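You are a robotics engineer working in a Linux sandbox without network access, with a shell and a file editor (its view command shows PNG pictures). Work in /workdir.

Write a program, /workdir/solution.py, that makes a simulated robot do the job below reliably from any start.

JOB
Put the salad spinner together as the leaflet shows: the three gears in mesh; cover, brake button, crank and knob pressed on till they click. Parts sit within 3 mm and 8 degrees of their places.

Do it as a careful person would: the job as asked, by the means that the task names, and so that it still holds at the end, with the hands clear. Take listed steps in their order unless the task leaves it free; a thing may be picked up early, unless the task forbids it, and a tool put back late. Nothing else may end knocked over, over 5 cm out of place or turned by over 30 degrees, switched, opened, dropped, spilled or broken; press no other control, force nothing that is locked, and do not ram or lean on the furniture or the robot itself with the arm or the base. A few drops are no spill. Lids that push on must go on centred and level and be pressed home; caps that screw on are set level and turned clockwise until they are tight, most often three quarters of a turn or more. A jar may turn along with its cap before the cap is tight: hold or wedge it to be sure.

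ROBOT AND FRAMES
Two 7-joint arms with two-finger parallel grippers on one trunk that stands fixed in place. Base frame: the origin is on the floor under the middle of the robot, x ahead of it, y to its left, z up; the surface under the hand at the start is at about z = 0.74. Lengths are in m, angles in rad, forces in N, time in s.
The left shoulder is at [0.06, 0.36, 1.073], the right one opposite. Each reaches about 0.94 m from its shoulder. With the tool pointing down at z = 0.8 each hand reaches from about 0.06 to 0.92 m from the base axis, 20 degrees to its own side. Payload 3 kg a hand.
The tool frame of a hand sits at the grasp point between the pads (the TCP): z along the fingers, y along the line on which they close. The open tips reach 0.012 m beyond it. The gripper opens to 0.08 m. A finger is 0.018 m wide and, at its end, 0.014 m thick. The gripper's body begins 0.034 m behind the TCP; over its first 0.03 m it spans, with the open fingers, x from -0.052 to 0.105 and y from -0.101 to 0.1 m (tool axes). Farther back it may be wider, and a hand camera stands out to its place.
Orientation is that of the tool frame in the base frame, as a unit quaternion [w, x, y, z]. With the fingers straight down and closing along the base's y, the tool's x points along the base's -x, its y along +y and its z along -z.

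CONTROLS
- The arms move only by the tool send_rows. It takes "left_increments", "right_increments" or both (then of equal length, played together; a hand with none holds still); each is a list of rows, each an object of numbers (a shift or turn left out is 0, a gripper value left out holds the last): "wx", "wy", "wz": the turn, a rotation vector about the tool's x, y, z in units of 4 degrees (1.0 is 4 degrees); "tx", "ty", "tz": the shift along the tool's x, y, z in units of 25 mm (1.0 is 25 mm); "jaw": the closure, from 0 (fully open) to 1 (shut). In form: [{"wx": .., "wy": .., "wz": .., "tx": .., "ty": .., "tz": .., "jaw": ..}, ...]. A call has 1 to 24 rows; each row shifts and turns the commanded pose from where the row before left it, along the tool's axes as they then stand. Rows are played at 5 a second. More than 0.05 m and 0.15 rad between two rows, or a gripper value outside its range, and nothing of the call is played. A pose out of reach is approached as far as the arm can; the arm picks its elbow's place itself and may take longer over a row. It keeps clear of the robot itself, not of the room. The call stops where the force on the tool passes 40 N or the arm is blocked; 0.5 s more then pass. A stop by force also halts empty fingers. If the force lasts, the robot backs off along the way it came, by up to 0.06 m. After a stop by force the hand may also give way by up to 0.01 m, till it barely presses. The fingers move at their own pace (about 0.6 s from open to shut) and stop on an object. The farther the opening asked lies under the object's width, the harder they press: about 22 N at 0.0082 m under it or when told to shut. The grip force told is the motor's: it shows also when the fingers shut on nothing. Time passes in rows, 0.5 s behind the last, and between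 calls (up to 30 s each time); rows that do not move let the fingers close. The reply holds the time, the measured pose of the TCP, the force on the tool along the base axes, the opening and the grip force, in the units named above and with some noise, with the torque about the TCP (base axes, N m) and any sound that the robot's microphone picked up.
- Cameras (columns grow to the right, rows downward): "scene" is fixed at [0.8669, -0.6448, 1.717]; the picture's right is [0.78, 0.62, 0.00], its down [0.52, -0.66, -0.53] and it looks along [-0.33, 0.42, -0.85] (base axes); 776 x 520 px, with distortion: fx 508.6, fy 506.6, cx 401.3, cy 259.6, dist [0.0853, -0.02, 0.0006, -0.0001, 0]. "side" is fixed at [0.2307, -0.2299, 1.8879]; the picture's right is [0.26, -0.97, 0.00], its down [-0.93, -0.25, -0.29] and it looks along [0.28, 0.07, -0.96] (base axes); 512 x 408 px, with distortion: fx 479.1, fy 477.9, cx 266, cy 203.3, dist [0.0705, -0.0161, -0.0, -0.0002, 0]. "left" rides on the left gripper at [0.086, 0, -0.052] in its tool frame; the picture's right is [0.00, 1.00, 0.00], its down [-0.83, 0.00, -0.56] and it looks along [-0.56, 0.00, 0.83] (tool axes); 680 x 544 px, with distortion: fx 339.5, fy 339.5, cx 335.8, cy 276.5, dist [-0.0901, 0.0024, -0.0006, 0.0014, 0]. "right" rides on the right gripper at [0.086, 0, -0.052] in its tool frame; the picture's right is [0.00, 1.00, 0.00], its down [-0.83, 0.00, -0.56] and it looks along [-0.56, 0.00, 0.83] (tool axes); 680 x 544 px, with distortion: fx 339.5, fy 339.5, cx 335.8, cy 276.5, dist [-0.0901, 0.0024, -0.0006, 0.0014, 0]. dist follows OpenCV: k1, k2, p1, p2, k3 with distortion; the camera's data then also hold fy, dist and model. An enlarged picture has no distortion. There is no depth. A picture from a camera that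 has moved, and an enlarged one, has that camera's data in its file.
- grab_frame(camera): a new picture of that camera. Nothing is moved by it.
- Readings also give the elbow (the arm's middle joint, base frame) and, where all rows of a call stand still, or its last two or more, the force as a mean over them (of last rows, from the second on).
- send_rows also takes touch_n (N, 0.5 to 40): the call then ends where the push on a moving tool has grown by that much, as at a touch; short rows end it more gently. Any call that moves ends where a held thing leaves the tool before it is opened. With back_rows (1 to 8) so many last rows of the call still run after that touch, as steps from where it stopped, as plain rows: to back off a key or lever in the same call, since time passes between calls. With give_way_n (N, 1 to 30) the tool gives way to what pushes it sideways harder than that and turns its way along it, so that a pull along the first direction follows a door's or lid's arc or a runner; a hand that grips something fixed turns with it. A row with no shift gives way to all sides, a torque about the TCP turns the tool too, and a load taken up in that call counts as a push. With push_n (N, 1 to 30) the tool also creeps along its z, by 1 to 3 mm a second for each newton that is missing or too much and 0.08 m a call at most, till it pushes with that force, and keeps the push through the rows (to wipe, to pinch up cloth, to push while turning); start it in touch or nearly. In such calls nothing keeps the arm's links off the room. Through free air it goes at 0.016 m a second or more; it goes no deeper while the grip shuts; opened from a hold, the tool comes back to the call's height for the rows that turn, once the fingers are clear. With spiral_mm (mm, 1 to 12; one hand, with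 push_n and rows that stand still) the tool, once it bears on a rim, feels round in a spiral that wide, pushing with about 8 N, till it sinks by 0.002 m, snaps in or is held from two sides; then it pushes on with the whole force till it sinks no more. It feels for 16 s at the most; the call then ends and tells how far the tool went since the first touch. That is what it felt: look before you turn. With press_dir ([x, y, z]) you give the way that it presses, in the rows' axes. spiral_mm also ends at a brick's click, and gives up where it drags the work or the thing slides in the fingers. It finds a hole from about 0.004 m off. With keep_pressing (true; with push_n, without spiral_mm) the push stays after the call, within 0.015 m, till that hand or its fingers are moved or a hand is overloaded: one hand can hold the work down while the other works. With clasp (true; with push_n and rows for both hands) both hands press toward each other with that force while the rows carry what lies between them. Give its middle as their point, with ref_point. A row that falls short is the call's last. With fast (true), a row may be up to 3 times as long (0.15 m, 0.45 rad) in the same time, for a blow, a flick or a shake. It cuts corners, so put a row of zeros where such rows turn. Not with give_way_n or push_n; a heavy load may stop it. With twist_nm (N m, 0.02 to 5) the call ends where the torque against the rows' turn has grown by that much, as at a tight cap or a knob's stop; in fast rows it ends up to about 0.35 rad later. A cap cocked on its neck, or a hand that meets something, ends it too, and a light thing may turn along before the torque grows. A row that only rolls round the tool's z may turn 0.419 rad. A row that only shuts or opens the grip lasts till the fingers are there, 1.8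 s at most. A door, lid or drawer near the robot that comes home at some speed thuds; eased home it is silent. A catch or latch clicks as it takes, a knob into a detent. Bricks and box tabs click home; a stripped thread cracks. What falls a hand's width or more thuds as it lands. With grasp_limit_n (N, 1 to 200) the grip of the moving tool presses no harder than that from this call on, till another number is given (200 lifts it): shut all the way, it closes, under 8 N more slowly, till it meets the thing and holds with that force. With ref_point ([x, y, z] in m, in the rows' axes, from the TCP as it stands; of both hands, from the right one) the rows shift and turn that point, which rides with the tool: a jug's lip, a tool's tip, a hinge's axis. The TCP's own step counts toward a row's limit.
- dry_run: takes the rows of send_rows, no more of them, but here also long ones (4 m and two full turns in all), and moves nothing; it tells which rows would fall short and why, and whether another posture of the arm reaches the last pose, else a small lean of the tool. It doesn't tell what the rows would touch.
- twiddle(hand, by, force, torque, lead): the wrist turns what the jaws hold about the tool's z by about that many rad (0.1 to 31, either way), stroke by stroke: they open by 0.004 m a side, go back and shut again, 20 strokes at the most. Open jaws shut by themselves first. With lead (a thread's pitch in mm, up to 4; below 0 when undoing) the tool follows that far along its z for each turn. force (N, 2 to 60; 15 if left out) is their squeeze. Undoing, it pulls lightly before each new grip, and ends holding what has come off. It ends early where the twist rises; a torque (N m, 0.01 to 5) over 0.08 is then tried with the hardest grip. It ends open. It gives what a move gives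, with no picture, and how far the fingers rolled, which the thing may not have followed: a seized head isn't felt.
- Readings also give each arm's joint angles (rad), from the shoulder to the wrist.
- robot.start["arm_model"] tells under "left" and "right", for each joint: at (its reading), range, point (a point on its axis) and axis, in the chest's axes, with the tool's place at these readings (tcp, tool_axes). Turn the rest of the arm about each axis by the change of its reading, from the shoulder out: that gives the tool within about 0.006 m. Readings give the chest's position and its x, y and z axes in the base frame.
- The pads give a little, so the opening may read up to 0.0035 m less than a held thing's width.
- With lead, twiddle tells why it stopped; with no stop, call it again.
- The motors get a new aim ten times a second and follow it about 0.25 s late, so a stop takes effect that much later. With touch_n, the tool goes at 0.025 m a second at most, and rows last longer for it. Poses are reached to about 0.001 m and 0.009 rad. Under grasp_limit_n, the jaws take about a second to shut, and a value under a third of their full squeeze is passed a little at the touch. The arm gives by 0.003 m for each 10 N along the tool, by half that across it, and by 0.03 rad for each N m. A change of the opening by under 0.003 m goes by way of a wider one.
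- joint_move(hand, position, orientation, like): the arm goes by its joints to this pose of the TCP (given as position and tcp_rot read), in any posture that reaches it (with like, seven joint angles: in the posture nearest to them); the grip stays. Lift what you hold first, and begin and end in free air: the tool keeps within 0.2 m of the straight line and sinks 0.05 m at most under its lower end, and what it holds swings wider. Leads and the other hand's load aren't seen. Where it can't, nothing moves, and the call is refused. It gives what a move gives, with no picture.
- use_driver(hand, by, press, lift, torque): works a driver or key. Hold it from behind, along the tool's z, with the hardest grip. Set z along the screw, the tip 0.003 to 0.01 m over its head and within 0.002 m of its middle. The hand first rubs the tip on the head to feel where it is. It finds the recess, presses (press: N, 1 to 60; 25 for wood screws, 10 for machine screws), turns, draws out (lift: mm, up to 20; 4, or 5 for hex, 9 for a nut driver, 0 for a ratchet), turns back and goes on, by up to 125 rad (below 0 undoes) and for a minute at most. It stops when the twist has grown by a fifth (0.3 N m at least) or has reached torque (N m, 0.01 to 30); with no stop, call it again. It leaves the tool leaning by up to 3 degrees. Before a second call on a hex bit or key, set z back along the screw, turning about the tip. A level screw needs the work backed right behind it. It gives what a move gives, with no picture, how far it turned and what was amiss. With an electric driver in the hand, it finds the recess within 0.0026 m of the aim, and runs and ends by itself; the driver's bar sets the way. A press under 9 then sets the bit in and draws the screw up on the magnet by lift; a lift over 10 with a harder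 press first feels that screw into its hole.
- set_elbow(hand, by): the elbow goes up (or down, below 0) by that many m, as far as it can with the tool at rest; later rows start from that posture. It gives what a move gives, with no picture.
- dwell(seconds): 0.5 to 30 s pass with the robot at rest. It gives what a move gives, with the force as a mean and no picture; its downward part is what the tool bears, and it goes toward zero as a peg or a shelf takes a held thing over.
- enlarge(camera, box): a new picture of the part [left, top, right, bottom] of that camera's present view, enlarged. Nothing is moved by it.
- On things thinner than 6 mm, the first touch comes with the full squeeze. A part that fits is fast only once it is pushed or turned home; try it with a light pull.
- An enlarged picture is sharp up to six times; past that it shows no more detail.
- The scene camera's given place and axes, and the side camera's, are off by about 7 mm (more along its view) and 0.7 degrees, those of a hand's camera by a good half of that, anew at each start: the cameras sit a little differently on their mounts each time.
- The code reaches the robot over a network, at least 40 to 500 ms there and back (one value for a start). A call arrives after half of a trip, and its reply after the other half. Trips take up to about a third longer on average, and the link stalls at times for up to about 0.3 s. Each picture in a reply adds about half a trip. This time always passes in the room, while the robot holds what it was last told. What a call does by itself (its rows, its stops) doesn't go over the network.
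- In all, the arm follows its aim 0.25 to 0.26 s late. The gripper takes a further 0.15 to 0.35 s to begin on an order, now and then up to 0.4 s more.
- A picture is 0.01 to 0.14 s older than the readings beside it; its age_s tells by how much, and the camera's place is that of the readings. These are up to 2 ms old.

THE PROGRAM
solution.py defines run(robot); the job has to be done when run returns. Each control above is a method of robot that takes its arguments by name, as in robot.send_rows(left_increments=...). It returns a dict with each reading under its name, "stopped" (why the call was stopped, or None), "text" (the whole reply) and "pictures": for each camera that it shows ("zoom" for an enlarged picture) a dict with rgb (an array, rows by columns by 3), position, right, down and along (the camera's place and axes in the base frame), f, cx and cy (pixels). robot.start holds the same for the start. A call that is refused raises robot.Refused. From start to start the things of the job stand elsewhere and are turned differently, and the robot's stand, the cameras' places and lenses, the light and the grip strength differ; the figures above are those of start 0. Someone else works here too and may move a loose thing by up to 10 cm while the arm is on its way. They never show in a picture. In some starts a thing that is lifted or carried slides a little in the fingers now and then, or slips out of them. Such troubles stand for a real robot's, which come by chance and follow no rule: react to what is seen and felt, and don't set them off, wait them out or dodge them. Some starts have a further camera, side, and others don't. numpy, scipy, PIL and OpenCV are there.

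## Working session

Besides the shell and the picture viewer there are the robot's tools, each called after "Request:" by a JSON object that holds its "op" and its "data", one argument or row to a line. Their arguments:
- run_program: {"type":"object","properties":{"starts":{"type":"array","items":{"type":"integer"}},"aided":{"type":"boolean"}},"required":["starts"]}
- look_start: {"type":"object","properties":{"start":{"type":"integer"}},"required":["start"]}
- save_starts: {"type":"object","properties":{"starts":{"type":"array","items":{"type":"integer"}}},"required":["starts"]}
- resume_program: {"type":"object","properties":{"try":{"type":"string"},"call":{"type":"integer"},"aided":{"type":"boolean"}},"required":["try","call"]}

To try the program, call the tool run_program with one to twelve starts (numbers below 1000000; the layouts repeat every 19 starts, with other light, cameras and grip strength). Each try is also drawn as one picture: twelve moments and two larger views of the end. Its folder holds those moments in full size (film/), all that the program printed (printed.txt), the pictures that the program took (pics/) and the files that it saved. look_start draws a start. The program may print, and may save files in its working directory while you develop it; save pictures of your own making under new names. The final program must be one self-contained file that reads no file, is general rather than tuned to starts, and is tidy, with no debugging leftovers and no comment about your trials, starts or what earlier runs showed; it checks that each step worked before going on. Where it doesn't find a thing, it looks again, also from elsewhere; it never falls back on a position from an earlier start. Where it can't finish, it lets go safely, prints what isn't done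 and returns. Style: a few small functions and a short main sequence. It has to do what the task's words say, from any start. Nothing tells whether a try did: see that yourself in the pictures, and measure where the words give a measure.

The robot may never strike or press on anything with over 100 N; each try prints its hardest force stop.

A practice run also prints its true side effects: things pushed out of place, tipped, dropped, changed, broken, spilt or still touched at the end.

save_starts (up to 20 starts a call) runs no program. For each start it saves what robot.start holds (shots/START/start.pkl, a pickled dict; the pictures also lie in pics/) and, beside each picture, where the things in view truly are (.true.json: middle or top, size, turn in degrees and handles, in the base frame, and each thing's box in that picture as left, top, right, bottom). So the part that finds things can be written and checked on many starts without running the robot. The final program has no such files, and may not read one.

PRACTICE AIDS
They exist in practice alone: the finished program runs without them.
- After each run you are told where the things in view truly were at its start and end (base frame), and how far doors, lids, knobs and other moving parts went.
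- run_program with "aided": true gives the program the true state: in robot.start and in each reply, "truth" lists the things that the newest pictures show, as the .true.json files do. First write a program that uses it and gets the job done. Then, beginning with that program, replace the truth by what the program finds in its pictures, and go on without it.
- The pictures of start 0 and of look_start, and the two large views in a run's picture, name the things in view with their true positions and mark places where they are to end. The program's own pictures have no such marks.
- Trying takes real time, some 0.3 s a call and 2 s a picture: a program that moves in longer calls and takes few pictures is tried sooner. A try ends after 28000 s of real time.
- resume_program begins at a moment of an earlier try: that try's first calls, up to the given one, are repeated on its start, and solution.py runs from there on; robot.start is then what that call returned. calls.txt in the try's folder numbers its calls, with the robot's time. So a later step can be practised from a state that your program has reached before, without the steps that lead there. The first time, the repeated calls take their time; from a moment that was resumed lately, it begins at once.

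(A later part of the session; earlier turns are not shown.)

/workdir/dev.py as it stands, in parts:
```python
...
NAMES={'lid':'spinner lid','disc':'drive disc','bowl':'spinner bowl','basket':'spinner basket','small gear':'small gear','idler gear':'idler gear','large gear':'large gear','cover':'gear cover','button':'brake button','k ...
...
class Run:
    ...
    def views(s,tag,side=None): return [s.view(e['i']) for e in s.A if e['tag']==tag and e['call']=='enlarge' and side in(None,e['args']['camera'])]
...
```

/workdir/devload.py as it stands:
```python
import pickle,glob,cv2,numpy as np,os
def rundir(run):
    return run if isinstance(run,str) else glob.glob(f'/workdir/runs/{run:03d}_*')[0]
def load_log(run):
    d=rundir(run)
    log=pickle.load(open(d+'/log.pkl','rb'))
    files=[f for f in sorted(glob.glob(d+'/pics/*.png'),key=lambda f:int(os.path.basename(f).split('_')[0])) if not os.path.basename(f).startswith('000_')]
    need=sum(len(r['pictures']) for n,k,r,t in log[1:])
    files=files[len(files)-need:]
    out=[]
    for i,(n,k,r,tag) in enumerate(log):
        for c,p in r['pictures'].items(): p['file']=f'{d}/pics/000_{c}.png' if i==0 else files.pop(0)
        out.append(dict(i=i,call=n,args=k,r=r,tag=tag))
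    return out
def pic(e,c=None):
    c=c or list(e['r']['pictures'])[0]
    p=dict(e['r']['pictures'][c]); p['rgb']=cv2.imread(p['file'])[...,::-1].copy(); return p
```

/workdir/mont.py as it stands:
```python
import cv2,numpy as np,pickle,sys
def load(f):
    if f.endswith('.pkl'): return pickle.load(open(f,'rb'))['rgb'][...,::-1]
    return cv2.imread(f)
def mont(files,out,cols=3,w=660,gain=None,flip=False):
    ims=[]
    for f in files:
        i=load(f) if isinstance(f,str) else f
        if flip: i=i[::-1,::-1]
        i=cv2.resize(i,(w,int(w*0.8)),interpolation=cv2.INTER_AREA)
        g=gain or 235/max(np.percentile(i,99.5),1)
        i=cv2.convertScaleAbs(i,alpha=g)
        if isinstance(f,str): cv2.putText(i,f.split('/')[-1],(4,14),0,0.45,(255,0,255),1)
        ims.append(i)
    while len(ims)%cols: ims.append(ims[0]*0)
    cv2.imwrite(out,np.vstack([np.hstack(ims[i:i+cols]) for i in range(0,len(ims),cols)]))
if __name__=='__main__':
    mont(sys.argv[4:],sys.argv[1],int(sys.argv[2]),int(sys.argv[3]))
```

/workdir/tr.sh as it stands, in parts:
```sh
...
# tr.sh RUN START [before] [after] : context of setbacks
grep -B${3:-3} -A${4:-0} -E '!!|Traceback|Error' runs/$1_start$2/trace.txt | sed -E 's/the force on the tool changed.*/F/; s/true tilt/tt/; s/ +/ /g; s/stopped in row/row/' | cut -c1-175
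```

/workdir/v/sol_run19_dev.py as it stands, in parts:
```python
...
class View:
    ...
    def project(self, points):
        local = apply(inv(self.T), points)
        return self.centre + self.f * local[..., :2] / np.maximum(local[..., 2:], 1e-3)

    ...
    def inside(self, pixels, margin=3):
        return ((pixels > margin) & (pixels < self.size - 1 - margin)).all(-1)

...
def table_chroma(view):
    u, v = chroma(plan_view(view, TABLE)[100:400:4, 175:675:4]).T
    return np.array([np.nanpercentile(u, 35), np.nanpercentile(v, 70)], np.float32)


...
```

```bash
cd /workdir && cat src/e_arm.py; cat devwrap.py
```

```text
# ---------------------------------------------------------------- the arms

DOWN = pitch(np.pi)
MOUNT = pose((0.086, 0, -0.052), (0, -34.21 * DEG, 0)) @ spin(90 * DEG)  # the camera in the tool frame
PAD = 3.5 * MM  # the pads' middle lies so far beyond the TCP
ROW, STILL = ('tx', 'ty', 'tz', 'wx', 'wy', 'wz'), ({},) * 8


def fingers(opening, spare):
    """Both fingers as solids in the tool frame, drawn wider by spare (mm)."""
    g = opening / 2 / MM
    outlines = [SQUARE * (half + spare, (thick + spare) / 2) + (0, g + (thick + spare) / 2)
                for half, thick in ((10.5, 29), (10.5, 28), (9, 15))]
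    return [loft(outlines, (-36, -19, 12), turn=turn) for turn in (0, np.pi)]


@functools.lru_cache
def hand_cloud(opening, spare=0.0):
    """Points on the hand in the tool frame; it is drawn wider by spare (mm), and by thrice that behind the fingers."""
    def solid(*sections):
        outlines = [SQUARE * (np.array([(x1 - x0) / 2, y]) + 3 * spare) + ((x0 + x1) / 2, 0)
                    for x0, x1, y, _ in sections]
        return loft(outlines, [z + 2 * spare for *_, z in sections])

    body = solid((-38, 38, 102, -150), (-25, 25, 102, -105), (-20, 20, 101, -35))
    box = solid((-52, 0, 19, -86), (-52, 0, 19, -45))
    camera = solid((20, 100, 16, -92), (68, 110, 16, -66), (91, 102, 16, -50))
    wrist = lathe([(-280, 48 + 3 * spare), (-108, 48 + 3 * spare)], sides=16)
    return np.concatenate([surface(finger, 2.5 * MM) for finger in fingers(opening, spare)]
                          + [surface(piece, 7 * MM) for piece in (body, box, camera, wrist)])


def eased(rows):
    """Shares of a move's way, one for each row; the move would take so many rows at full speed."""
    for count in itertools.count(1):
        steps = np.minimum(1, (np.minimum(np.arange(count), np.arange(count)[::-1]) + 1) / 3)
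        if steps.sum() >= rows:
            return np.cumsum(steps) / steps.sum()


def viewpoint(point, heading, elevation, away):
    """The tool's pose from which its camera looks at the point."""
    T = pose(point, (0, 0, heading)) @ pitch(elevation - 55.79 * DEG) @ DOWN
    return T @ pose(-apply(MOUNT, (0, 0, away)))


class Arm:
    """One arm: its latest readings, its reach and its moves."""

    def __init__(self, robot, side):
        self.robot, self.side = robot, side
        self.sign = 1 if side == 'left' else -1
        self.shoulder = np.array(robot.start['chest position']) + robot.start['arm_model'][side]['point'][0]
        self.mount, self.grey, self.sounds = MOUNT, None, ''
        self.lens = robot.start['pictures'][side]
        self.read(robot.start)

    def read(self, reply):
        w, x, y, z = reply[self.side + '_tcp_rot']
        self.tool = pose(reply[self.side + '_position'], Rotation.from_quat([x, y, z, w]).as_rotvec())
        self.opening = reply[self.side + '_opening']
        angles = reply[self.side + '_joint angles']
        self.wound, self.stretched = abs(angles[2]) > 75 * DEG, angles[3] < 25 * DEG
        self.force = np.array(reply.get(self.side + '_mean force', reply[self.side + '_wrist_force']))
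        self.sounds += reply.get('heard') or ''

    def easy_heading(self, T):
        x, y, _ = T[:3, 3] - self.shoulder
        return np.arctan2(y, x) - self.sign * 45 * DEG

    def heading(self, T):
        """The tool's turn about the vertical, counted within the range that the wrist allows."""
        return self.easy_heading(T) + wrap(yaw_of(T @ DOWN) - self.easy_heading(T))

    def strain(self, T):
        """A cost that is near 0 for an easy pose and infinite for one out of reach."""
        z = T[:3, 2]
        flange = T[:3, 3] - 0.207 * z - self.shoulder
        wrist = flange - 0.088 * unit(flange - z * (flange @ z))
        stretch, twist = np.linalg.norm(wrist), abs(self.heading(T) - self.easy_heading(T))
        if not 0.235 < stretch < 0.705 or twist > 150 * DEG:
            return np.inf
        forearm = np.arcsin(wrist[2] / stretch) - np.arccos((stretch ** 2 + 0.0476) / (0.7856 * stretch)) - 12 * DEG
        bend = forearm + np.arctan2(z[:2] @ -unit(wrist[:2]), -z[2]) + 90 * DEG
        if bend < -22 * DEG:
            return np.inf
        nearest_limit = max(0, (stretch - 0.62) / 0.06, (0.32 - stretch) / 0.06, -bend / (12 * DEG))
        return nearest_limit ** 2 + (twist / (110 * DEG)) ** 4

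    def between(self, A, B, shares):
        """Poses on the straight way from A to B, which turns through the wrist's range."""
        ends = np.array([[*T[:3, 3], self.heading(T), *turn_of(spin(-self.heading(T)) @ T @ DOWN)] for T in (A, B)])
        steps = ends[0] + np.outer(shares, ends[1] - ends[0])
        return [pose(s[:3], (0, 0, s[3])) @ pose(turn=s[4:]) @ DOWN for s in steps]

    def rows(self, poses):
        steps = [inv(A) @ B for A, B in zip([self.tool, *poses], poses)]
        return [dict(zip(ROW, np.r_[S[:3, 3] / 0.025, turn_of(S) / (4 * DEG)].tolist())) for S in steps]

    def call(self, control, **arguments):
        try:
            return getattr(self.robot, control)(**arguments)
        except self.robot.Refused as refusal:
            raise Setback(f'{control} was refused: {refusal}') from refusal

    def reaches(self, *goals):
        poses = [T for A, B in zip([self.tool, *goals], goals) for T in self.between(A, B, np.arange(1, 7) / 6)]
        return 'fall short' not in self.call('dry_run', **{self.side + '_increments': self.rows(poses)})['text']

    def send(self, rows, **options):
        """Plays the rows; tells whether they ran to their end."""
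        for start in range(0, len(rows), 24):
            reply = self.call('send_rows', **{self.side + '_increments': rows[start:start + 24]}, **options)
            self.read(reply)
            if 'left the tool' in str(reply['stopped']):
                raise Setback('it slipped out of the fingers')
            if reply['stopped']:
                return False
        return True

    def shares(self, A, B, speed):
        turn = abs(self.heading(B) - self.heading(A)) + angle_between(A[:3, 2], B[:3, 2])
        return eased(5 * max(distance(A, B) / speed, turn / min(0.7, 8 * speed)))

    def move(self, goal, speed=0.2, **options):
        return self.send(self.rows(self.between(self.tool, goal, self.shares(self.tool, goal, speed))), **options)

    def settle(self, goal, within=0.4 * MM):
        """Small corrections till the measured pose is at the goal."""
        for _ in range(4):
            if distance(self.tool, goal) < within and angle_of(inv(goal) @ self.tool) < 0.4 * DEG:
                break
            self.move(goal, speed=0.01)

    def unwind(self):
        """Returns to the usual posture, elbow up, with the tool where it is."""
        x, y, z, w = Rotation.from_matrix(self.tool[:3, :3]).as_quat().tolist()
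        with contextlib.suppress(Setback):
            self.read(self.call('joint_move', hand=self.side, position=self.tool[:3, 3].tolist(),
                                orientation=[w, x, y, z], like=[-0.5, 0.2, -0.2, 2.0, 0.0, 1.0, -0.7]))

    def draw_back(self):
        """Brings the hand a little nearer to the shoulder, on the level."""
        self.move(pose(0.06 * unit((self.shoulder - self.tool[:3, 3]) * (1, 1, 0))) @ self.tool, 0.025, touch_n=5)

    def push(self, force, rows=STILL):
        """Presses straight down with this force while the rows play."""
        self.send(list(rows), push_n=force, press_dir=[float(x) for x in -self.tool[2, :3]])

    def open(self, width):
        self.send([{'jaw': float(np.clip(1 - width / 0.08, 0, 1))}])

    def picture(self, point, radius):
        """An enlarged picture of the ball with this middle and radius."""
        x, y, depth = apply(inv(self.tool @ self.mount), point)
        f, (height, width) = self.lens['f'], self.lens['rgb'].shape[:2]
        half = np.clip(f * radius * np.hypot(np.hypot(x, y), depth) / depth ** 2, height / 12, height / 2 - 1)
        half = half * np.array([width / height, 1])
        middle = self.lens['cx'] + f * x / depth, self.lens['cy'] + f * y / depth
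        middle = np.clip(middle, half, (width, height) - half)
        reply = self.call('enlarge', camera=self.side, box=[int(v) for v in (*middle - half, *middle + half)])
        return View(reply['pictures']['zoom'], self)
# ---- dev only: tracing
import time,traceback,pickle
np.set_printoptions(precision=1,suppress=True,linewidth=200)
_NAMES={'lid':'spinner lid','disc':'drive disc','bowl':'spinner bowl','basket':'spinner basket','cover':'gear cover','knob':'spinner knob','crank':'spinner crank'}
_D=dict(robot=None,clock=0,truth={},f=None,stage=[],t0=time.time())
def _S(T): return f'{T[:3,3]*1000} yaw {yaw_of(T)/DEG:.1f} tilt {tilt_of(T)/DEG:.1f}'
def _say(*a):
    print(f"{_D['clock']:5.0f} #{len(_D['robot'].log)-1:<4d}",*a,file=_D['f'],flush=True)
def _err(part,T):
    t=_D['truth'].get(_NAMES.get(part.name,part.name))
    return '' if t is None else f"| err {(apply(T,part.shape.middle)-t['centre'])*1000} true tilt {t['tilt']:.0f} yaw {t['yaw']:.0f}"
class _Logged:
    def __init__(s,robot):
        s._r=robot; s.start=robot.start; s.Refused=robot.Refused; s.log=[('start',{},s._strip(robot.start),None)]
    def _strip(s,r):
        q={k:v for k,v in r.items() if k!='pictures'}
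        q['pictures']={c:{k:v for k,v in p.items() if k!='rgb'} for c,p in r.get('pictures',{}).items()}
        for t in r.get('truth',[]): _D['truth'][t['name']]=t
        _D['clock']=r.get('clock',_D['clock'])
        return q
    def __getattr__(s,n):
        f=getattr(s._r,n)
        def g(**k):
            r=f(**k); s.log.append((n,k,s._strip(r),_D['stage'][-1] if _D['stage'] else None))
            if n=='dry_run' and 'fall short' in r['text']: _say('   dry:',r['text'][:150].replace('\n',' '))
            if r.get('heard'): _say('   HEARD',r['heard'])
            if r.get('stopped') and not _D['stage'][-1].startswith('press'): _say('   stopped in',_D['stage'][-1],':',r['stopped'][:110])
            if n=='send_rows' and _D['stage'][-1].startswith('press'):
                sd='left' if 'left_increments' in k else 'right'
                _say('   push',k.get('push_n','touch'),'off',(np.array(r[sd+'_position'])-_D['goal'][:3,3])*1000,'F',r.get(sd+'_mean force',r[sd+'_wrist_force']),'open',r[sd+'_opening'],(r['stopped'] or '')[:50])
            return r
        return g
def _wrap(name,after=None,before=None,stage=True):
    f=globals()[name]
    def g(*a,**k):
        part=next((x for x in a if isinstance(x,Part)),None)
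        if stage: _D['stage'].append(name+(' '+part.name if part else ''))
        if before: before(*a,**k)
        t=time.process_time()
        try: r=f(*a,**k)
        except (Setback,Stuck) as e:
            if name in('transfer','find','inspect','calibrate'): _say('!!',name,part and part.name,e)
            raise
        finally:
            if stage: _D['stage'].pop()
        _D['dt']=time.process_time()-t
        if after: after(r,*a,**k)
        return r
    globals()[name]=g
_FITS=[]
def _keep(kind,part,T,views,r,k): _FITS.append((kind,part.name,T,[(v.call,v.arm.side,v.arm.mount) for v in views],r,k,{p.name:P for p,P in _D['bench'].poses.items()}))
_vi=View.__init__
def _vinit(s,*a): _vi(s,*a); s.call=len(_D['robot'].log)-1
View.__init__=_vinit
_wrap('survey',lambda r,b,*a:_say('survey done'),lambda b,*a:_D.update(bench=b))
_wrap('chart',lambda r,b:_say('chart',len(b.boards),b.leaflet is not None and _S(b.leaflet)))
_wrap('calibrate',lambda r,b,a:_say('calib',a.side,(inv(MOUNT)@a.mount)[:3,3]*1000,turn_of(inv(MOUNT)@a.mount)/DEG,[(p.name,_err(p,T)) for p,T in b.poses.items()][-1]))
_wrap('search',lambda r,p,v,s:(_keep('search',p,s,v,r,{}),_say('search',p.name,v[0].arm.side[0],_S(r[0]),'q %.2f %.0fs'%(r[1],_D['dt']),_err(p,r[0]))),stage=False)
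_wrap('find')
_wrap('fit_among',lambda r,b,p,T,v,**k:(_keep('among',p,T,v,r,k),_say('  fit',p.name,len(v),'moved',(r[0][:3,3]-T[:3,3])*1000,'yaw %.1f tilt %.1f q %.2f'%(yaw_of(r[0]@inv(T))/DEG,tilt_of(r[0])/DEG,r[1]),_err(p,r[0]))),stage=False)
_wrap('choose',lambda r,arm,T,h,*a:_say('choose',arm.side,len(h),r and 'tool tilt %.0f lean %.0f head %.0f -> %s head %.0f turn %s'%(tilt_of(T@r[0].tool@DOWN)/DEG,tilt_of(r[0].tool@DOWN)/DEG,arm.heading(T@r[0].tool)/DEG,_S(r[1]),arm.heading(r[1]@r[0].tool)/DEG,r[2]),r and r[0].tool[:3,3]*1000,'%.0fs'%_D['dt']))
_wrap('pick',lambda r,b,arm,p,h:_say('picked',p.name,'opening %.1f'%(arm.opening*1000),'off',(r@h.tool)[:3,3]*1000))
_pol=polish
def polish(shape,T,views,*a,**k):
    r=_pol(shape,T,views,*a,**k); _D['q']=r[1]; return r
_wrap('in_hand',lambda r,arm,p,h:_say('  in hand moved',(r[:3,3]-h[:3,3])*1000,turn_of(r@inv(h))/DEG,'q %.2f'%_D['q'],_err(p,arm.tool@r)))
_wrap('press',lambda r,*a,**k:_say('  press',r),lambda arm,p,g,**k:(_D.update(goal=g),_say('  pre off',(arm.tool[:3,3]-g[:3,3])*1000,turn_of(arm.tool@inv(g))/DEG)))
_wrap('press_on',None,lambda b,p:_say('!! press_on',p.name))
_wrap('in_place',lambda r,b,p:r and _say('in place',p.name,r,(b.poses[p][:3,3]-seat_of(b,p,0)[:3,3])*1000,'rel yaw %.1f'%(yaw_of(inv(seat_of(b,p,0))@b.poses[p])/DEG)),stage=False)
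for _n in('inspect','transfer','insert','set_down','free_hand','let_go'): _wrap(_n)
_wrap('fit',None,lambda b,p:_say('=====',p.name))
def _verdict(r):
    t={t['name']:t for t in r.dwell(seconds=1).get('truth',[])}
    if not t: return
    t={**_D['truth'],**t}; out=[]
    def P(p):
        x=t[_NAMES.get(p.name,p.name)]; return pose(x['centre'],(0,0,x['yaw']*DEG))@pose(-p.shape.middle),x['tilt']
    for p in STEPS:
        base=BOWL if p is LID else p.base; seat=(0,0,82) if p is LID else p.seat
        out.append('%s %.1f/%d'%(p.name[:3],np.linalg.norm((inv(P(base)[0])@P(p)[0])[:3,3]*1000-seat),P(p)[1]))
    y=lambda n:t[n]['yaw']
    _say('VERDICT',' '.join(out),'hex %d sq %d'%(wrap(y('drive disc')-y('spinner basket'),60),wrap(y('small gear')-y('drive disc'),90)),'sounds',[a.sounds for a in _D['bench'].arms])
_run=run
def run(robot):
    _D['f']=open('trace.txt','w'); _D['robot']=r=_Logged(robot); _D['stage'].append('main')
    try:
        _run(r); _verdict(r)
        if '_extra' in globals() and KNOB in _D['bench'].stack: _extra(r)
    except Exception: traceback.print_exc(); traceback.print_exc(file=_D['f'])
    finally:
        _say('END real %.0f'%(time.time()-_D['t0'])); pickle.dump(r.log,open('log.pkl','wb')); pickle.dump(_FITS,open('fits.pkl','wb'))
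```

```bash
cd /workdir && for s in 139 146 149 150; do echo "== $s"; tail -12 runs/020_start$s/trace.txt | sed -E 's/true tilt/tt/; s/ +/ /g' | cut -c1-170; done
```

```text
== 139
 760 #370 FORCED SLIP insert cover u 0.92
 766 #372 at [626.5 -94.7 946.5] bowl [630.7 -43.8 783.9]
 771 #375 !! transfer cover it slipped out of the fingers (forced)
 779 #382 fit lid 2 moved [0.1 0.7 0.3] yaw -0.4 tilt 0.2 q 0.67 | err [ 0.3 0.3 -0.3] tt 0 yaw -121
 810 #396 survey done
 818 #402 search cover r [ 405.5 -240.2 729. ] yaw 89.7 tilt 82.4 q 0.24 126s | err [-133.6 -30.3 -44.5] tt 156 yaw 96
 879 #416 survey done
 889 #422 search cover r [ 512.6 -127.5 893.6] yaw 175.7 tilt 124.9 q 0.23 123s | err [-29.8 82.4 106.7] tt 156 yaw 96
 926 #428 search cover r [ 479.4 -274.6 766. ] yaw 177.2 tilt 133.4 q 0.21 124s | err [-92.4 -64.2 -23.1] tt 156 yaw 96
 926 #428 !! find cover the cover is nowhere to be seen
 962 #430 VERDICT bas 1.0/0 dis 1.1/0 lid 1.2/0 sma 1.0/0 idl 0.9/0 lar 1.0/0 cov 172.1/156 bra 396.4/0 cra 280.1/0 kno 85.0/0 hex 1 sq -1 sounds ['', '']
 962 #430 END real 1852
== 146
 938 #480 fit crank 1 moved [ 0.1 -0.5 0. ] yaw -0.1 tilt 0.2 q 0.72 | err [-0.2 -0.5 0. ] tt 0 yaw 77
 950 #488 picked crank opening 20.8 off [ 0.6 -0. 0.6]
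 950 #488 FORCED SLIP insert crank u 0.88
 955 #490 at [647. -34.7 925.5] bowl [677.8 -6. 783.6]
 960 #493 !! transfer crank it slipped out of the fingers (forced)
 968 #500 fit lid 2 moved [-0.4 0. 0.5] yaw 0.5 tilt 0.2 q 0.60 | err [-0.4 0.2 -0.1] tt 0 yaw -93
 968 #500 fit large gear 2 moved [ 0.1 -0.3 -0.1] yaw 0.1 tilt 0.1 q 0.38 | err [0.1 0. 0.5] tt 0 yaw 85
 1002 #515 survey done
 1031 #529 survey done
 1031 #529 !! find crank the crank is nowhere to be seen
 1037 #531 VERDICT bas 1.0/0 dis 0.3/0 lid 1.2/0 sma 0.0/0 idl 0.3/0 lar 0.8/0 cov 0.5/0 bra 0.2/0 cra 31.4/0 kno 419.6/0 hex 3 sq -3 sounds ['', 'snapsnap']
 1037 #531 END real 1385
== 149
 1793 #701 search crank r [835.9 1. 755.3] yaw 77.9 tilt 163.4 q 0.56 24s | err [-0.9 0.1 -0.3] tt 164 yaw -84
 1793 #701 !! transfer crank there is no way to take hold of it
 1836 #708 fit lid 2 moved [-0.1 -0.2 -0.2] yaw 0.0 tilt 0.2 q 0.70 | err [-0.2 0.4 -1.1] tt 0 yaw -57
 1836 #708 fit large gear 2 moved [ 0. 0. -0.] yaw 0.0 tilt 0.3 q 0.48 | err [ 0.3 -0.2 -0.7] tt 0 yaw -60
 1853 #715 search crank r [835.9 1.1 755.4] yaw 76.3 tilt 163.4 q 0.54 23s | err [-1.1 0.1 -0.2] tt 164 yaw -84
 1853 #715 !! transfer crank there is no way to take hold of it
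 1894 #722 fit lid 2 moved [0.1 0.1 0.2] yaw 0.1 tilt 0.3 q 0.68 | err [-0.1 0.5 -1. ] tt 0 yaw -57
 1894 #722 fit large gear 2 moved [0. 0. 0.1] yaw -0.0 tilt 0.2 q 0.48 | err [ 0.5 -0. -0.5] tt 0 yaw -60
 1912 #729 search crank r [836. 1.2 755. ] yaw 76.1 tilt 163.6 q 0.52 22s | err [-0.6 0.3 -0.6] tt 164 yaw -84
 1912 #729 !! transfer crank there is no way to take hold of it
 1946 #732 VERDICT bas 1.0/0 dis 1.1/0 lid 0.7/0 sma 0.0/0 idl 0.4/0 lar 1.3/0 cov 0.5/0 bra 0.7/0 cra 185.5/164 kno 398.8/0 hex 2 sq 3 sounds ['snap', 'snapthud']
 1946 #732 END real 2259
== 150
 775 #385 !! transfer small gear there is no way to take hold of it
 797 #391 fit lid 2 moved [ 0.3 0.1 -0.2] yaw -0.1 tilt 0.1 q 0.72 | err [ 0.2 0.4 -1.1] tt 0 yaw -60
 805 #397 search small gear l [562.1 143.5 752.6] yaw 134.8 tilt 90.2 q 0.58 12s | err [ 0.7 0.4 -0.4] tt 90 yaw -76
 805 #397 !! transfer small gear there is no way to take hold of it
 828 #403 fit lid 2 moved [-0.4 0.1 0.1] yaw 0.0 tilt 0.2 q 0.65 | err [-0.2 0.6 -1. ] tt 0 yaw -60
 836 #409 search small gear l [562.3 143.4 752.5] yaw 135.7 tilt 90.0 q 0.52 12s | err [ 0.9 0.3 -0.5] tt 90 yaw -76
 836 #409 !! transfer small gear there is no way to take hold of it
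 858 #415 fit lid 2 moved [ 0. -0. 0.] yaw 0.0 tilt 0.3 q 0.62 | err [-0.1 0.6 -1. ] tt 0 yaw -60
 866 #421 search small gear l [562. 143.6 752.5] yaw 135.6 tilt 90.1 q 0.53 11s | err [ 0.6 0.5 -0.5] tt 90 yaw -76
 866 #421 !! transfer small gear there is no way to take hold of it
 886 #423 VERDICT bas 1.0/0 dis 1.1/0 lid 0.7/0 sma 128.1/90 idl 246.0/0 lar 267.5/0 cov 356.1/0 bra 262.4/0 cra 584.1/16 kno 242.3/0 hex 1 sq -16 sounds ['thud', '']
 886 #423 END real 1298
```

```bash
cd /workdir && cat src/c_fit.py | sed -n 1,90p
```

```text
# ---------------------------------------------------------------- pictures and edge fitting

SURE, FAIR, SEEN = 0.46, 0.42, 0.33  # shares of a model's edges that a good, a fair and a passable fit find
HUES = {'red': (-5, 25, 0.3), 'blue': (122, 25, 0.2), 'green': (-127, 15, 0.3), 'yellow': (-78, 14, 0.42),
        'wood': (-50, 24, 0.11)}  # angle, tolerance and least strength of the chroma


class View:
    """A hand camera's picture. Its pose follows the arm's calibration of the camera's mount."""

    def __init__(self, picture, arm):
        self.rgb = np.ascontiguousarray(picture['rgb'])
        self.f, self.centre = picture['f'], np.array([picture['cx'], picture['cy']])
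        self.size = np.array(self.rgb.shape[1::-1])
        self.image = np.log(cv2.GaussianBlur(self.rgb.astype(np.float32), (0, 0), 1.0) + 20)
        self.edges = edge_field(self.image, 0.0035)
        self.arm, self.tool = arm, arm.tool.copy()
        axes = np.column_stack([picture[k] for k in ('right', 'down', 'along')])
        self.tool[:3, :3] = Rotation.from_matrix(axes @ MOUNT[:3, :3].T).as_matrix()
        self.covers = [(Shape(fingers(arm.opening - MM, 0.8), step=50), self.tool)]
        self.fields = {}

    @property
    def T(self):
        return self.tool @ self.arm.mount

    def project(self, points):
        local = apply(inv(self.T), points)
        return self.centre + self.f * local[..., :2] / np.maximum(local[..., 2:], 1e-3)

    def ray(self, pixels):
        flat = (np.asarray(pixels, float) - self.centre) / self.f
        return np.concatenate([flat, np.ones_like(flat[..., :1])], -1) @ self.T[:3, :3].T

    def on_plane(self, pixels, height):
        rays = self.ray(pixels)
        return self.T[:3, 3] + rays * (height - self.T[2, 3]) / np.minimum(rays[..., 2:], -1e-3)

    def inside(self, pixels, margin=3):
        return ((pixels > margin) & (pixels < self.size - 1 - margin)).all(-1)

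    def scale(self, point):
        """Pixels to a metre at this point."""
        return self.f / apply(inv(self.T), point)[..., 2]

    def visible(self, points):
        shown = self.inside(self.project(points))
        for shape, T in self.covers:
            shown[shown] = ~shape.hides(apply(inv(T), points[shown]), apply(inv(T), self.T[:3, 3]))
        return shown

    def tinted(self, image, hue):
        """Where an image from this camera has the hue, measured against the table's colour."""
        u, v = np.moveaxis(chroma(image) - self.arm.grey, -1, 0)
        angle, within, strength = HUES[hue]
        return (u * u + v * v > strength ** 2) & (np.abs(wrap(np.arctan2(v, u) - angle * DEG)) < within * DEG)

    def field(self, cell, hue):
        """The picture in cells of so many pixels: its edge field, and whether it has the hue (1) or not (-1)."""
        if (cell, hue) not in self.fields:
            small, edges = (cv2.resize(x, None, fx=1 / cell, fy=1 / cell, interpolation=cv2.INTER_AREA)
                            for x in (self.image, self.edges))
            edges = cv2.GaussianBlur(edges, (0, 0), 0.8) * max(1, cell / 2)
            edges /= np.maximum(1, np.linalg.norm(edges, axis=2, keepdims=True))
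            colour = 2.0 * self.tinted(small, hue) - 1 if hue else np.zeros(small.shape[:2])
            self.fields[cell, hue] = np.dstack([edges, colour]).astype(np.float32)
        return self.fields[cell, hue]


def chroma(image):
    return image[..., ::2] - image[..., 1:2]


def doubled(vectors):
    """Plane vectors with their angles doubled, so that opposite ones agree."""
    x, y = vectors[..., 0], vectors[..., 1]
    return np.stack([x * x - y * y, 2 * x * y], -1)


def edge_field(image, faint):
    """For each pixel on a sharp edge, the direction across it as a unit vector of twice the angle."""
    image = cv2.GaussianBlur(image, (0, 0), 1.0)
    field = doubled(np.stack([cv2.Sobel(image, cv2.CV_32F, *d, scale=1 / 8) for d in ((1, 0), (0, 1))], -1)).sum(2)
    strength = np.linalg.norm(field, axis=2) ** 0.5
    sharp = np.maximum(strength - cv2.GaussianBlur(strength, (0, 0), 4), 0) ** 2
    return field * (sharp / (sharp + faint ** 2) / (strength ** 2 + 1e-9))[..., None]


def sample(image, pixels):
    pixels = pixels.astype(np.float32)
```

```bash
cd /workdir && cat > t48.py <<'E'
from dev import *
import sys
R=Run(f'/workdir/runs/020_start{sys.argv[1]}')
name=sys.argv[2]
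for k,a in R.arms.items():
    sv=R.views('survey',k)[:3]; a.grey=np.median([table_chroma(v) for v in sv],axis=0)
vs=R.views('survey')
print([v.i for v in vs])
last={}
for e in R.A:
    for t in e['r'].get('truth',[]): last[t['name']]=t
c=np.array(last[NAMES[name]]['centre']); print(c)
ims=[]
for v in vs[-12:]:
    u=v.project(c)
    im=cv2.convertScaleAbs(v.rgb[...,::-1].copy(),alpha=235/np.percentile(v.rgb,99.5))
    if v.inside(u):
        p=cv2.getRectSubPix(im,(200,200),tuple(float(x) for x in u)); p=cv2.resize(p,(300,300),interpolation=cv2.INTER_CUBIC)
    else: p=np.zeros((300,300,3),np.uint8)
    ims.append(p)
cv2.imwrite('pics/x%s.png'%sys.argv[1],np.vstack([np.hstack(ims[:6]),np.hstack(ims[6:])]))
E
python3 t48.py 139 cover; python3 t48.py 146 crank
```

```text
[3, 5, 7, 10, 12, 14, 239, 241, 243, 246, 248, 250, 385, 387, 389, 392, 394, 396, 405, 407, 409, 412, 414, 416]
[ 0.56 -0.21  0.78]
[3, 5, 7, 10, 12, 14, 151, 153, 155, 158, 160, 162, 230, 232, 234, 237, 239, 241, 504, 506, 508, 511, 513, 515, 518, 520, 522, 525, 527, 529]
[ 0.65 -0.02  0.87]
```

View /workdir/pics/x139.png

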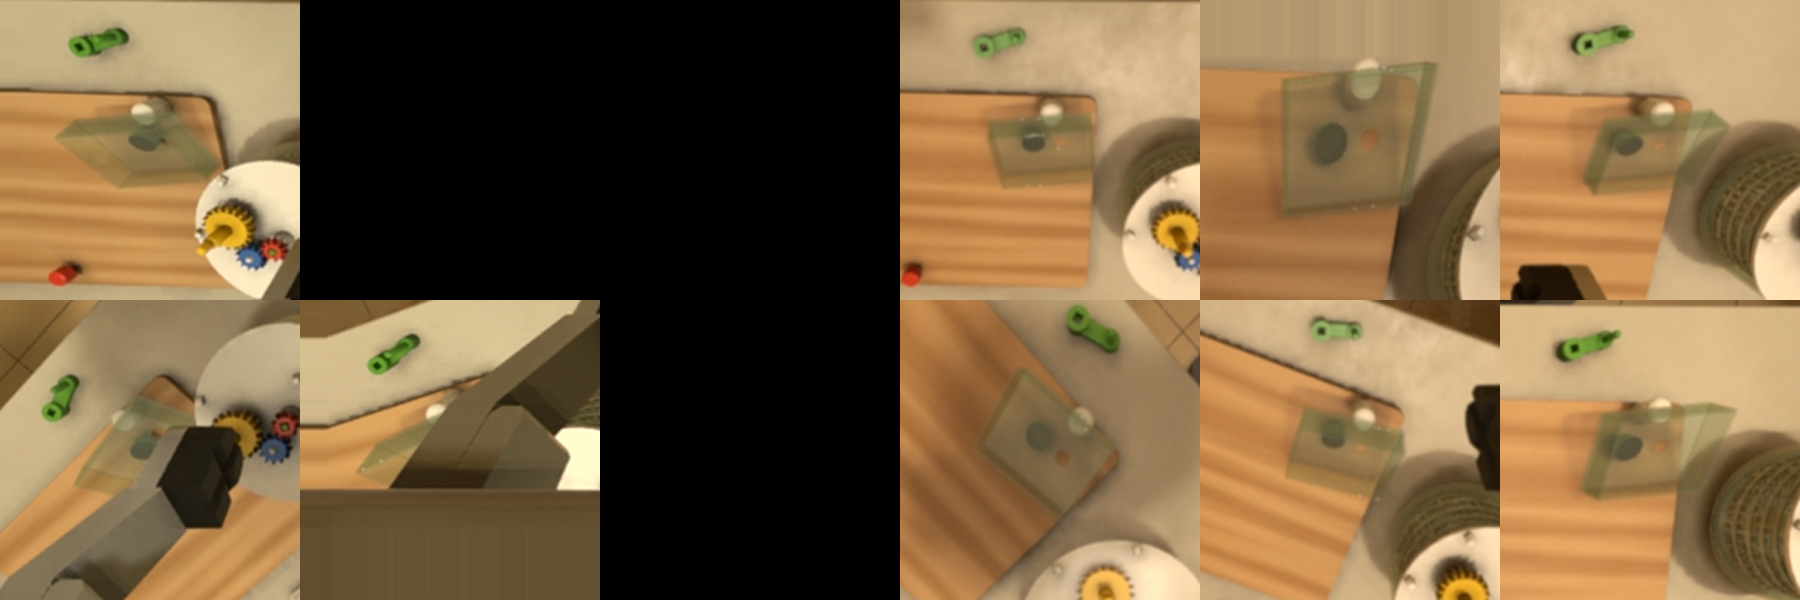

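View /workdir/pics/x146.png

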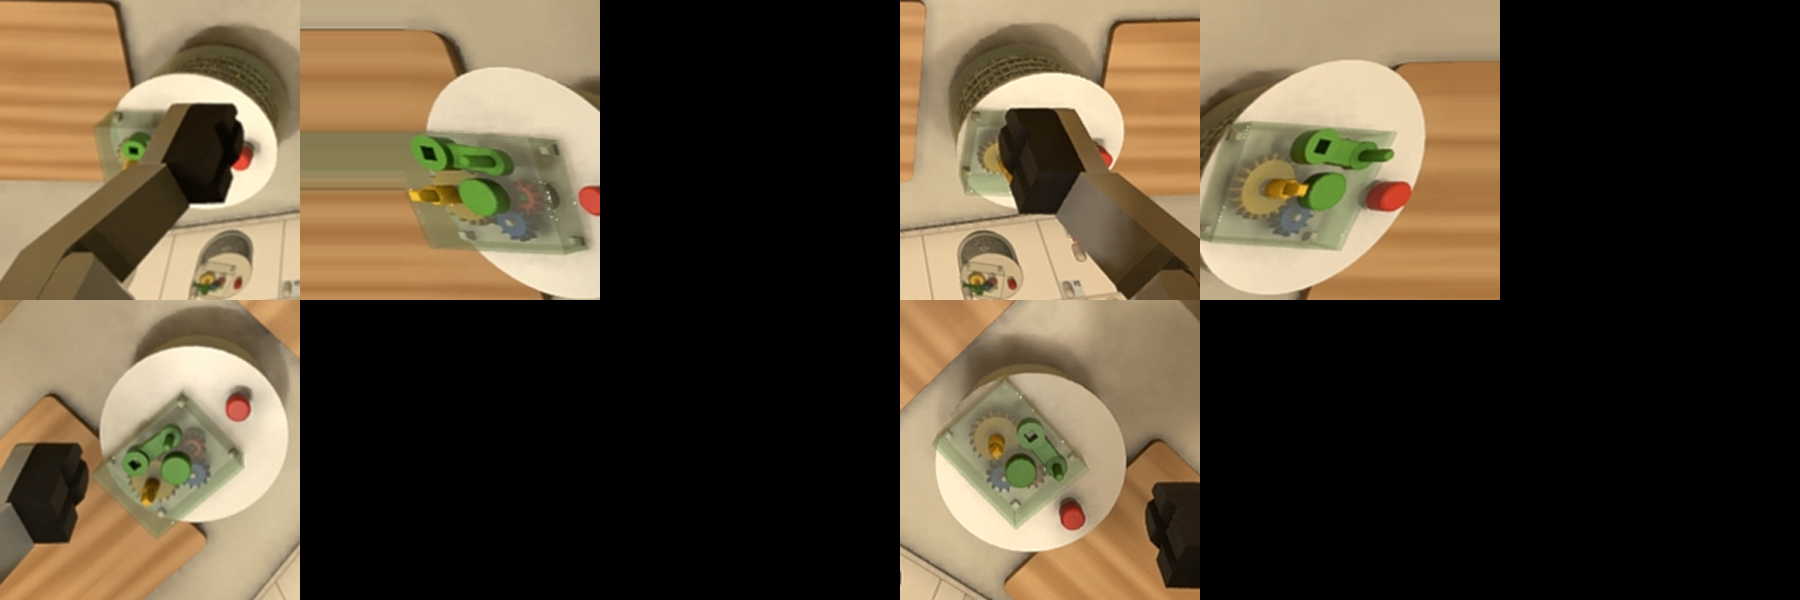

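```bash
cd /workdir && for r in 008 010 012 019; do for d in runs/${r}_*; do [ -f $d/trace.txt ] && grep -A8 'slipped out' $d/trace.txt | grep -E 'slipped|search' | sed -E 's/true tilt/tt/; s/ +/ /g' | awk -v d=${d#runs/} '{print d, $0}' | cut -c1-150; done; done | head -70; grep -h -c slipped runs/018_*/printed.txt | tr '\n' ' '; grep -h slipped runs/018_*/printed.txt | sort | uniq -c
```

```text
010_start18  341 #174 !! transfer disc it slipped out of the fingers
010_start18  391 #202 search disc l [576.7 95.9 751.4] yaw 87.6 tilt 0.1 q 0.80 1s | err [-0.3 -0.1 -0.7] tt 0 yaw -91
010_start18  418 #218 !! transfer disc it slipped out of the fingers
010_start18  467 #246 search disc l [577.1 96.9 751.3] yaw 81.4 tilt 0.1 q 0.79 1s | err [ 0.1 -0.1 -0.8] tt 0 yaw -97
010_start18  829 #458 !! transfer cover it slipped out of the fingers
010_start18  869 #485 search cover r [ 599.9 -301.2 752.3] yaw 164.6 tilt 0.4 q 0.52 1s | err [-0.1 -0.3 0.4] tt 0 yaw 165
010_start2  505 #282 !! transfer idler gear it slipped out of the fingers
010_start2  554 #310 search idler gear l [282.3 272.4 741. ] yaw -5.4 tilt 0.2 q 0.56 1s | err [-0.7 0.4 0.5] tt 0 yaw -35
010_start8  700 #357 !! transfer cover it slipped out of the fingers
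010_start8  748 #384 search cover r [ 826.8 -477.7 748.3] yaw 102.1 tilt 6.9 q 0.59 1s | err [-0.1 -0.6 0.2] tt 7 yaw 102
010_start8  954 #497 !! transfer crank it slipped out of the fingers
010_start8  1001 #524 search crank r [ 617. -177.8 752.6] yaw -105.9 tilt 0.4 q 0.78 2s | err [ 0.3 -0. 0.6] tt 0 yaw -106
012_start15  365 #187 !! transfer lid it slipped out of the fingers
012_start15  408 #214 search lid r [ 623.1 -343. 752. ] yaw -87.3 tilt 0.1 q 0.74 2s | err [ 0.1 -0. -0.5] tt 0 yaw -88
012_start17  504 #264 !! transfer idler gear it slipped out of the fingers
012_start17  550 #291 search idler gear l [855.3 251.4 752. ] yaw 2.7 tilt 57.2 q 0.63 4s | err [-0.5 -0.1 0.4] tt 123 yaw -25
012_start28  757 #423 !! transfer cover it slipped out of the fingers
012_start28  799 #450 search cover r [ 747.4 -475.4 751.7] yaw -90.3 tilt 1.1 q 0.44 32s | err [-0.3 -0.2 -0.2] tt 0 yaw -90
012_start29  362 #168 !! transfer disc it slipped out of the fingers
012_start29  405 #195 search disc l [621.2 187.9 752. ] yaw 1.1 tilt 0.1 q 0.84 0s | err [-0.8 -0.1 -0.2] tt 0 yaw 93
019_start102  244 #128 !! transfer basket it slipped out of the fingers
019_start102  302 #157 search basket l [620.6 338.4 752.2] yaw 35.4 tilt 0.2 q 0.64 1s | err [-0.3 0.4 0.1] tt 0 yaw 157
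019_start102  866 #477 !! transfer knob it slipped out of the fingers
019_start102  917 #504 search knob r [ 595.7 -295.6 752.7] yaw 0.5 tilt 1.0 q 0.68 0s | err [0.5 0.2 0.5] tt 0 yaw -25
019_start105  299 #128 !! transfer basket it slipped out of the fingers
019_start105  348 #155 search basket l [710.6 408.8 751.5] yaw 14.9 tilt 0.3 q 0.62 1s | err [ 0.4 -0.3 -0.6] tt 0 yaw -98
019_start105  919 #444 !! transfer crank it slipped out of the fingers
019_start105  971 #471 search crank r [ 626.4 -162. 752.3] yaw 120.3 tilt 0.1 q 0.59 2s | err [-0.2 -0.3 0.2] tt 0 yaw 120
1 0 0 1 0 0 2 1 0 3 1 0       1 brake button: it slipped out of the fingers
      1 cover: it slipped out of the fingers
      3 crank: it slipped out of the fingers
      2 idler gear: it slipped out of the fingers
      1 lid: it slipped out of the fingers
      1 small gear: it slipped out of the fingers
```

```bash
cd /workdir && cat fake.py; cat devload.py; cat src/a_geometry.py | sed -n 1,96p
```

```text
# kinematic fake robot for smoke tests of the planner (no pictures)
exec(open('dev.py').read())
import json
SHAPES={p.name:p for p in (BOWL,*STEPS)}
class Fake:
    Refused=RuntimeError
    def __init__(s,k):
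        s.start=pickle.load(open(f'shots/{k}/start.pkl','rb')); s.state=dict(s.start); s.n=0
    def joint_move(s,**k): return dict(s.state)
    def dry_run(s,**k): return {'text':'ok'}
    def send_rows(s,**k):
        side='left' if 'left_increments' in k else 'right'; w,x,y,z=s.state[side+'_tcp_rot']
        T=pose(s.state[side+'_position'],Rotation.from_quat([x,y,z,w]).as_rotvec())
        for r in k[side+'_increments']:
            t=np.array([r.get('t'+c,0) for c in 'xyz'])*.025; w=np.array([r.get('w'+c,0) for c in 'xyz'])*4*DEG
            assert np.linalg.norm(t)<.05 and np.linalg.norm(w)<.15,(t,w)
            T=T@pose(t,w); s.n+=1
            if 'jaw' in r: s.state[side+'_opening']=.08*(1-r['jaw'])
        x,y,z,w=Rotation.from_matrix(T[:3,:3]).as_quat(); s.state[side+'_position']=T[:3,3]; s.state[side+'_tcp_rot']=[w,x,y,z]
        return dict(s.state)
Arm.picture=lambda s,p,r: type('V',(),dict(T=s.tool@MOUNT))
def world(k):
    rb=Fake(k); b=Bench(rb); tr={}
    for f in glob.glob(f'shots/{k}/**/*.true.json',recursive=True):
        j=json.load(open(f)); j=j['things'] if isinstance(j,dict) and 'things' in j else j
        for t in j: tr[t['name'],round(t['centre'][1],2)]=t
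    for (n,_),t in tr.items():
        T=pose((*t['centre'][:2],t['foot_top_z'][0]),(0,0,t['yaw']*DEG))
        if n=='prep board': b.boards.append(apply(T,np.c_[SQUARE*(.168,.131),[0]*4])[:,:2])
        elif 'leaflet' in n: b.leaflet=T@spin(np.pi/2)@pose((-.099,0,0))
        else:
            p=next(p for p in SHAPES.values() if NAMES.get(p.name,p.name)==n)
            if t['tilt']>3: T[2,3]=.752
            b.note(p,T@pose((-.017,0,0)) if p is CRANK else T)
    return rb,b
if __name__=='__main__':
  for k in map(int,sys.argv[1:]):
    rb,b=world(k); s=f'{k}:'; t=time.time()
    for p in STEPS:
        try:
            arm,h,g,turn=plan(b,p)
            if turn is None:
                s+=f' {p.name} RELAY {g[:2,3]}'; b.note(p,g); arm,h,g,turn=plan(b,p)
            assert turn is not None
        except (Setback,AssertionError): s+=' FAIL'; b.note(p,seat_of(b,p,0)); b.stack.append(p); continue
        T=b.poses[p]; s+=f' {p.name[:3]}:{arm.side[0]}{tilt_of(h.tool@DOWN)/DEG:.0f}/{h.tool[2,3]*1000-3.5-p.grips[0][0][2,3]*1000:.0f}'
        b.travel(arm,rise(.035)@T@h.tool); arm.move(T@h.tool); del b.poses[p]; arm.open(h.width)
        b.travel(arm,rise((p.sink+25)*MM)@g@h.tool,apply(inv(h.tool),p.shape.cloud)); b.note(p,g); 
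        b.look(arm,b.hints[p],.07,p); b.stack.append(p)
    print(s,rb.n//5,'s','%.0f'%(time.time()-t),flush=True)
import pickle,glob,cv2,numpy as np,os
def rundir(run):
    return run if isinstance(run,str) else glob.glob(f'/workdir/runs/{run:03d}_*')[0]
def load_log(run):
    d=rundir(run)
    log=pickle.load(open(d+'/log.pkl','rb'))
    files=[f for f in sorted(glob.glob(d+'/pics/*.png'),key=lambda f:int(os.path.basename(f).split('_')[0])) if not os.path.basename(f).startswith('000_')]
    need=sum(len(r['pictures']) for n,k,r,t in log[1:])
    files=files[len(files)-need:]
    out=[]
    for i,(n,k,r,tag) in enumerate(log):
        for c,p in r['pictures'].items(): p['file']=f'{d}/pics/000_{c}.png' if i==0 else files.pop(0)
        out.append(dict(i=i,call=n,args=k,r=r,tag=tag))
    return out
def pic(e,c=None):
    c=c or list(e['r']['pictures'])[0]
    p=dict(e['r']['pictures'][c]); p['rgb']=cv2.imread(p['file'])[...,::-1].copy(); return p
"""Assembles the salad spinner in the leaflet's order.

Every part is described by a small solid model. The hand cameras find a part by fitting the model's
edges to enlarged pictures: on the table, again in the fingers, and once more in its place.
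Poses are 4 x 4 matrices in the base frame; a part's origin is the middle of its foot, z up.
"""
import contextlib
import functools
import itertools
from dataclasses import dataclass
from operator import itemgetter

import cv2
import numpy as np
from scipy.spatial.transform import Rotation

MM = 0.001
DEG = np.pi / 180
UP = np.array([0.0, 0.0, 1.0])
TABLE, BOARD = 0.74, 0.012  # height of the table, thickness of the boards on it
first, second = itemgetter(0), itemgetter(1)


class Setback(Exception):
    """A step did not go as planned; it can be tried again."""


class Stuck(Exception):
    """The job cannot go on."""


# ---------------------------------------------------------------- poses

def pose(shift=(0, 0, 0), turn=(0, 0, 0)):
    """The pose with this shift and this rotation vector."""
    T = np.eye(4)
    T[:3, :3] = cv2.Rodrigues(np.array(turn, float))[0]
    T[:3, 3] = shift
    return T


def spin(angle):
    return pose(turn=(0, 0, angle))


def pitch(angle):
    return pose(turn=(0, angle, 0))


def rise(height):
    return pose((0, 0, height))


def inv(T):
    out = np.eye(4)
    out[:3, :3] = T[:3, :3].T
    out[:3, 3] = -T[:3, :3].T @ T[:3, 3]
    return out


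def apply(T, points):
    return np.asarray(points, float) @ T[:3, :3].T + T[:3, 3]


def unit(v):
    return v / np.maximum(np.linalg.norm(v, axis=-1, keepdims=True), 1e-12)


def turn_of(T):
    return Rotation.from_matrix(T[:3, :3]).as_rotvec()


def angle_of(T):
    return np.linalg.norm(turn_of(T))


def yaw_of(T):
    return np.arctan2(T[1, 0] - T[0, 1], T[0, 0] + T[1, 1])


def angle_between(a, b):
    return np.arccos(np.clip(unit(a) @ unit(b), -1, 1))


def tilt_of(T):
    return angle_between(T[:3, 2], UP)


def distance(A, B):
    return np.linalg.norm(A[:3, 3] - B[:3, 3])


def wrap(angle, period=2 * np.pi):
    return (angle + period / 2) % period - period / 2
```

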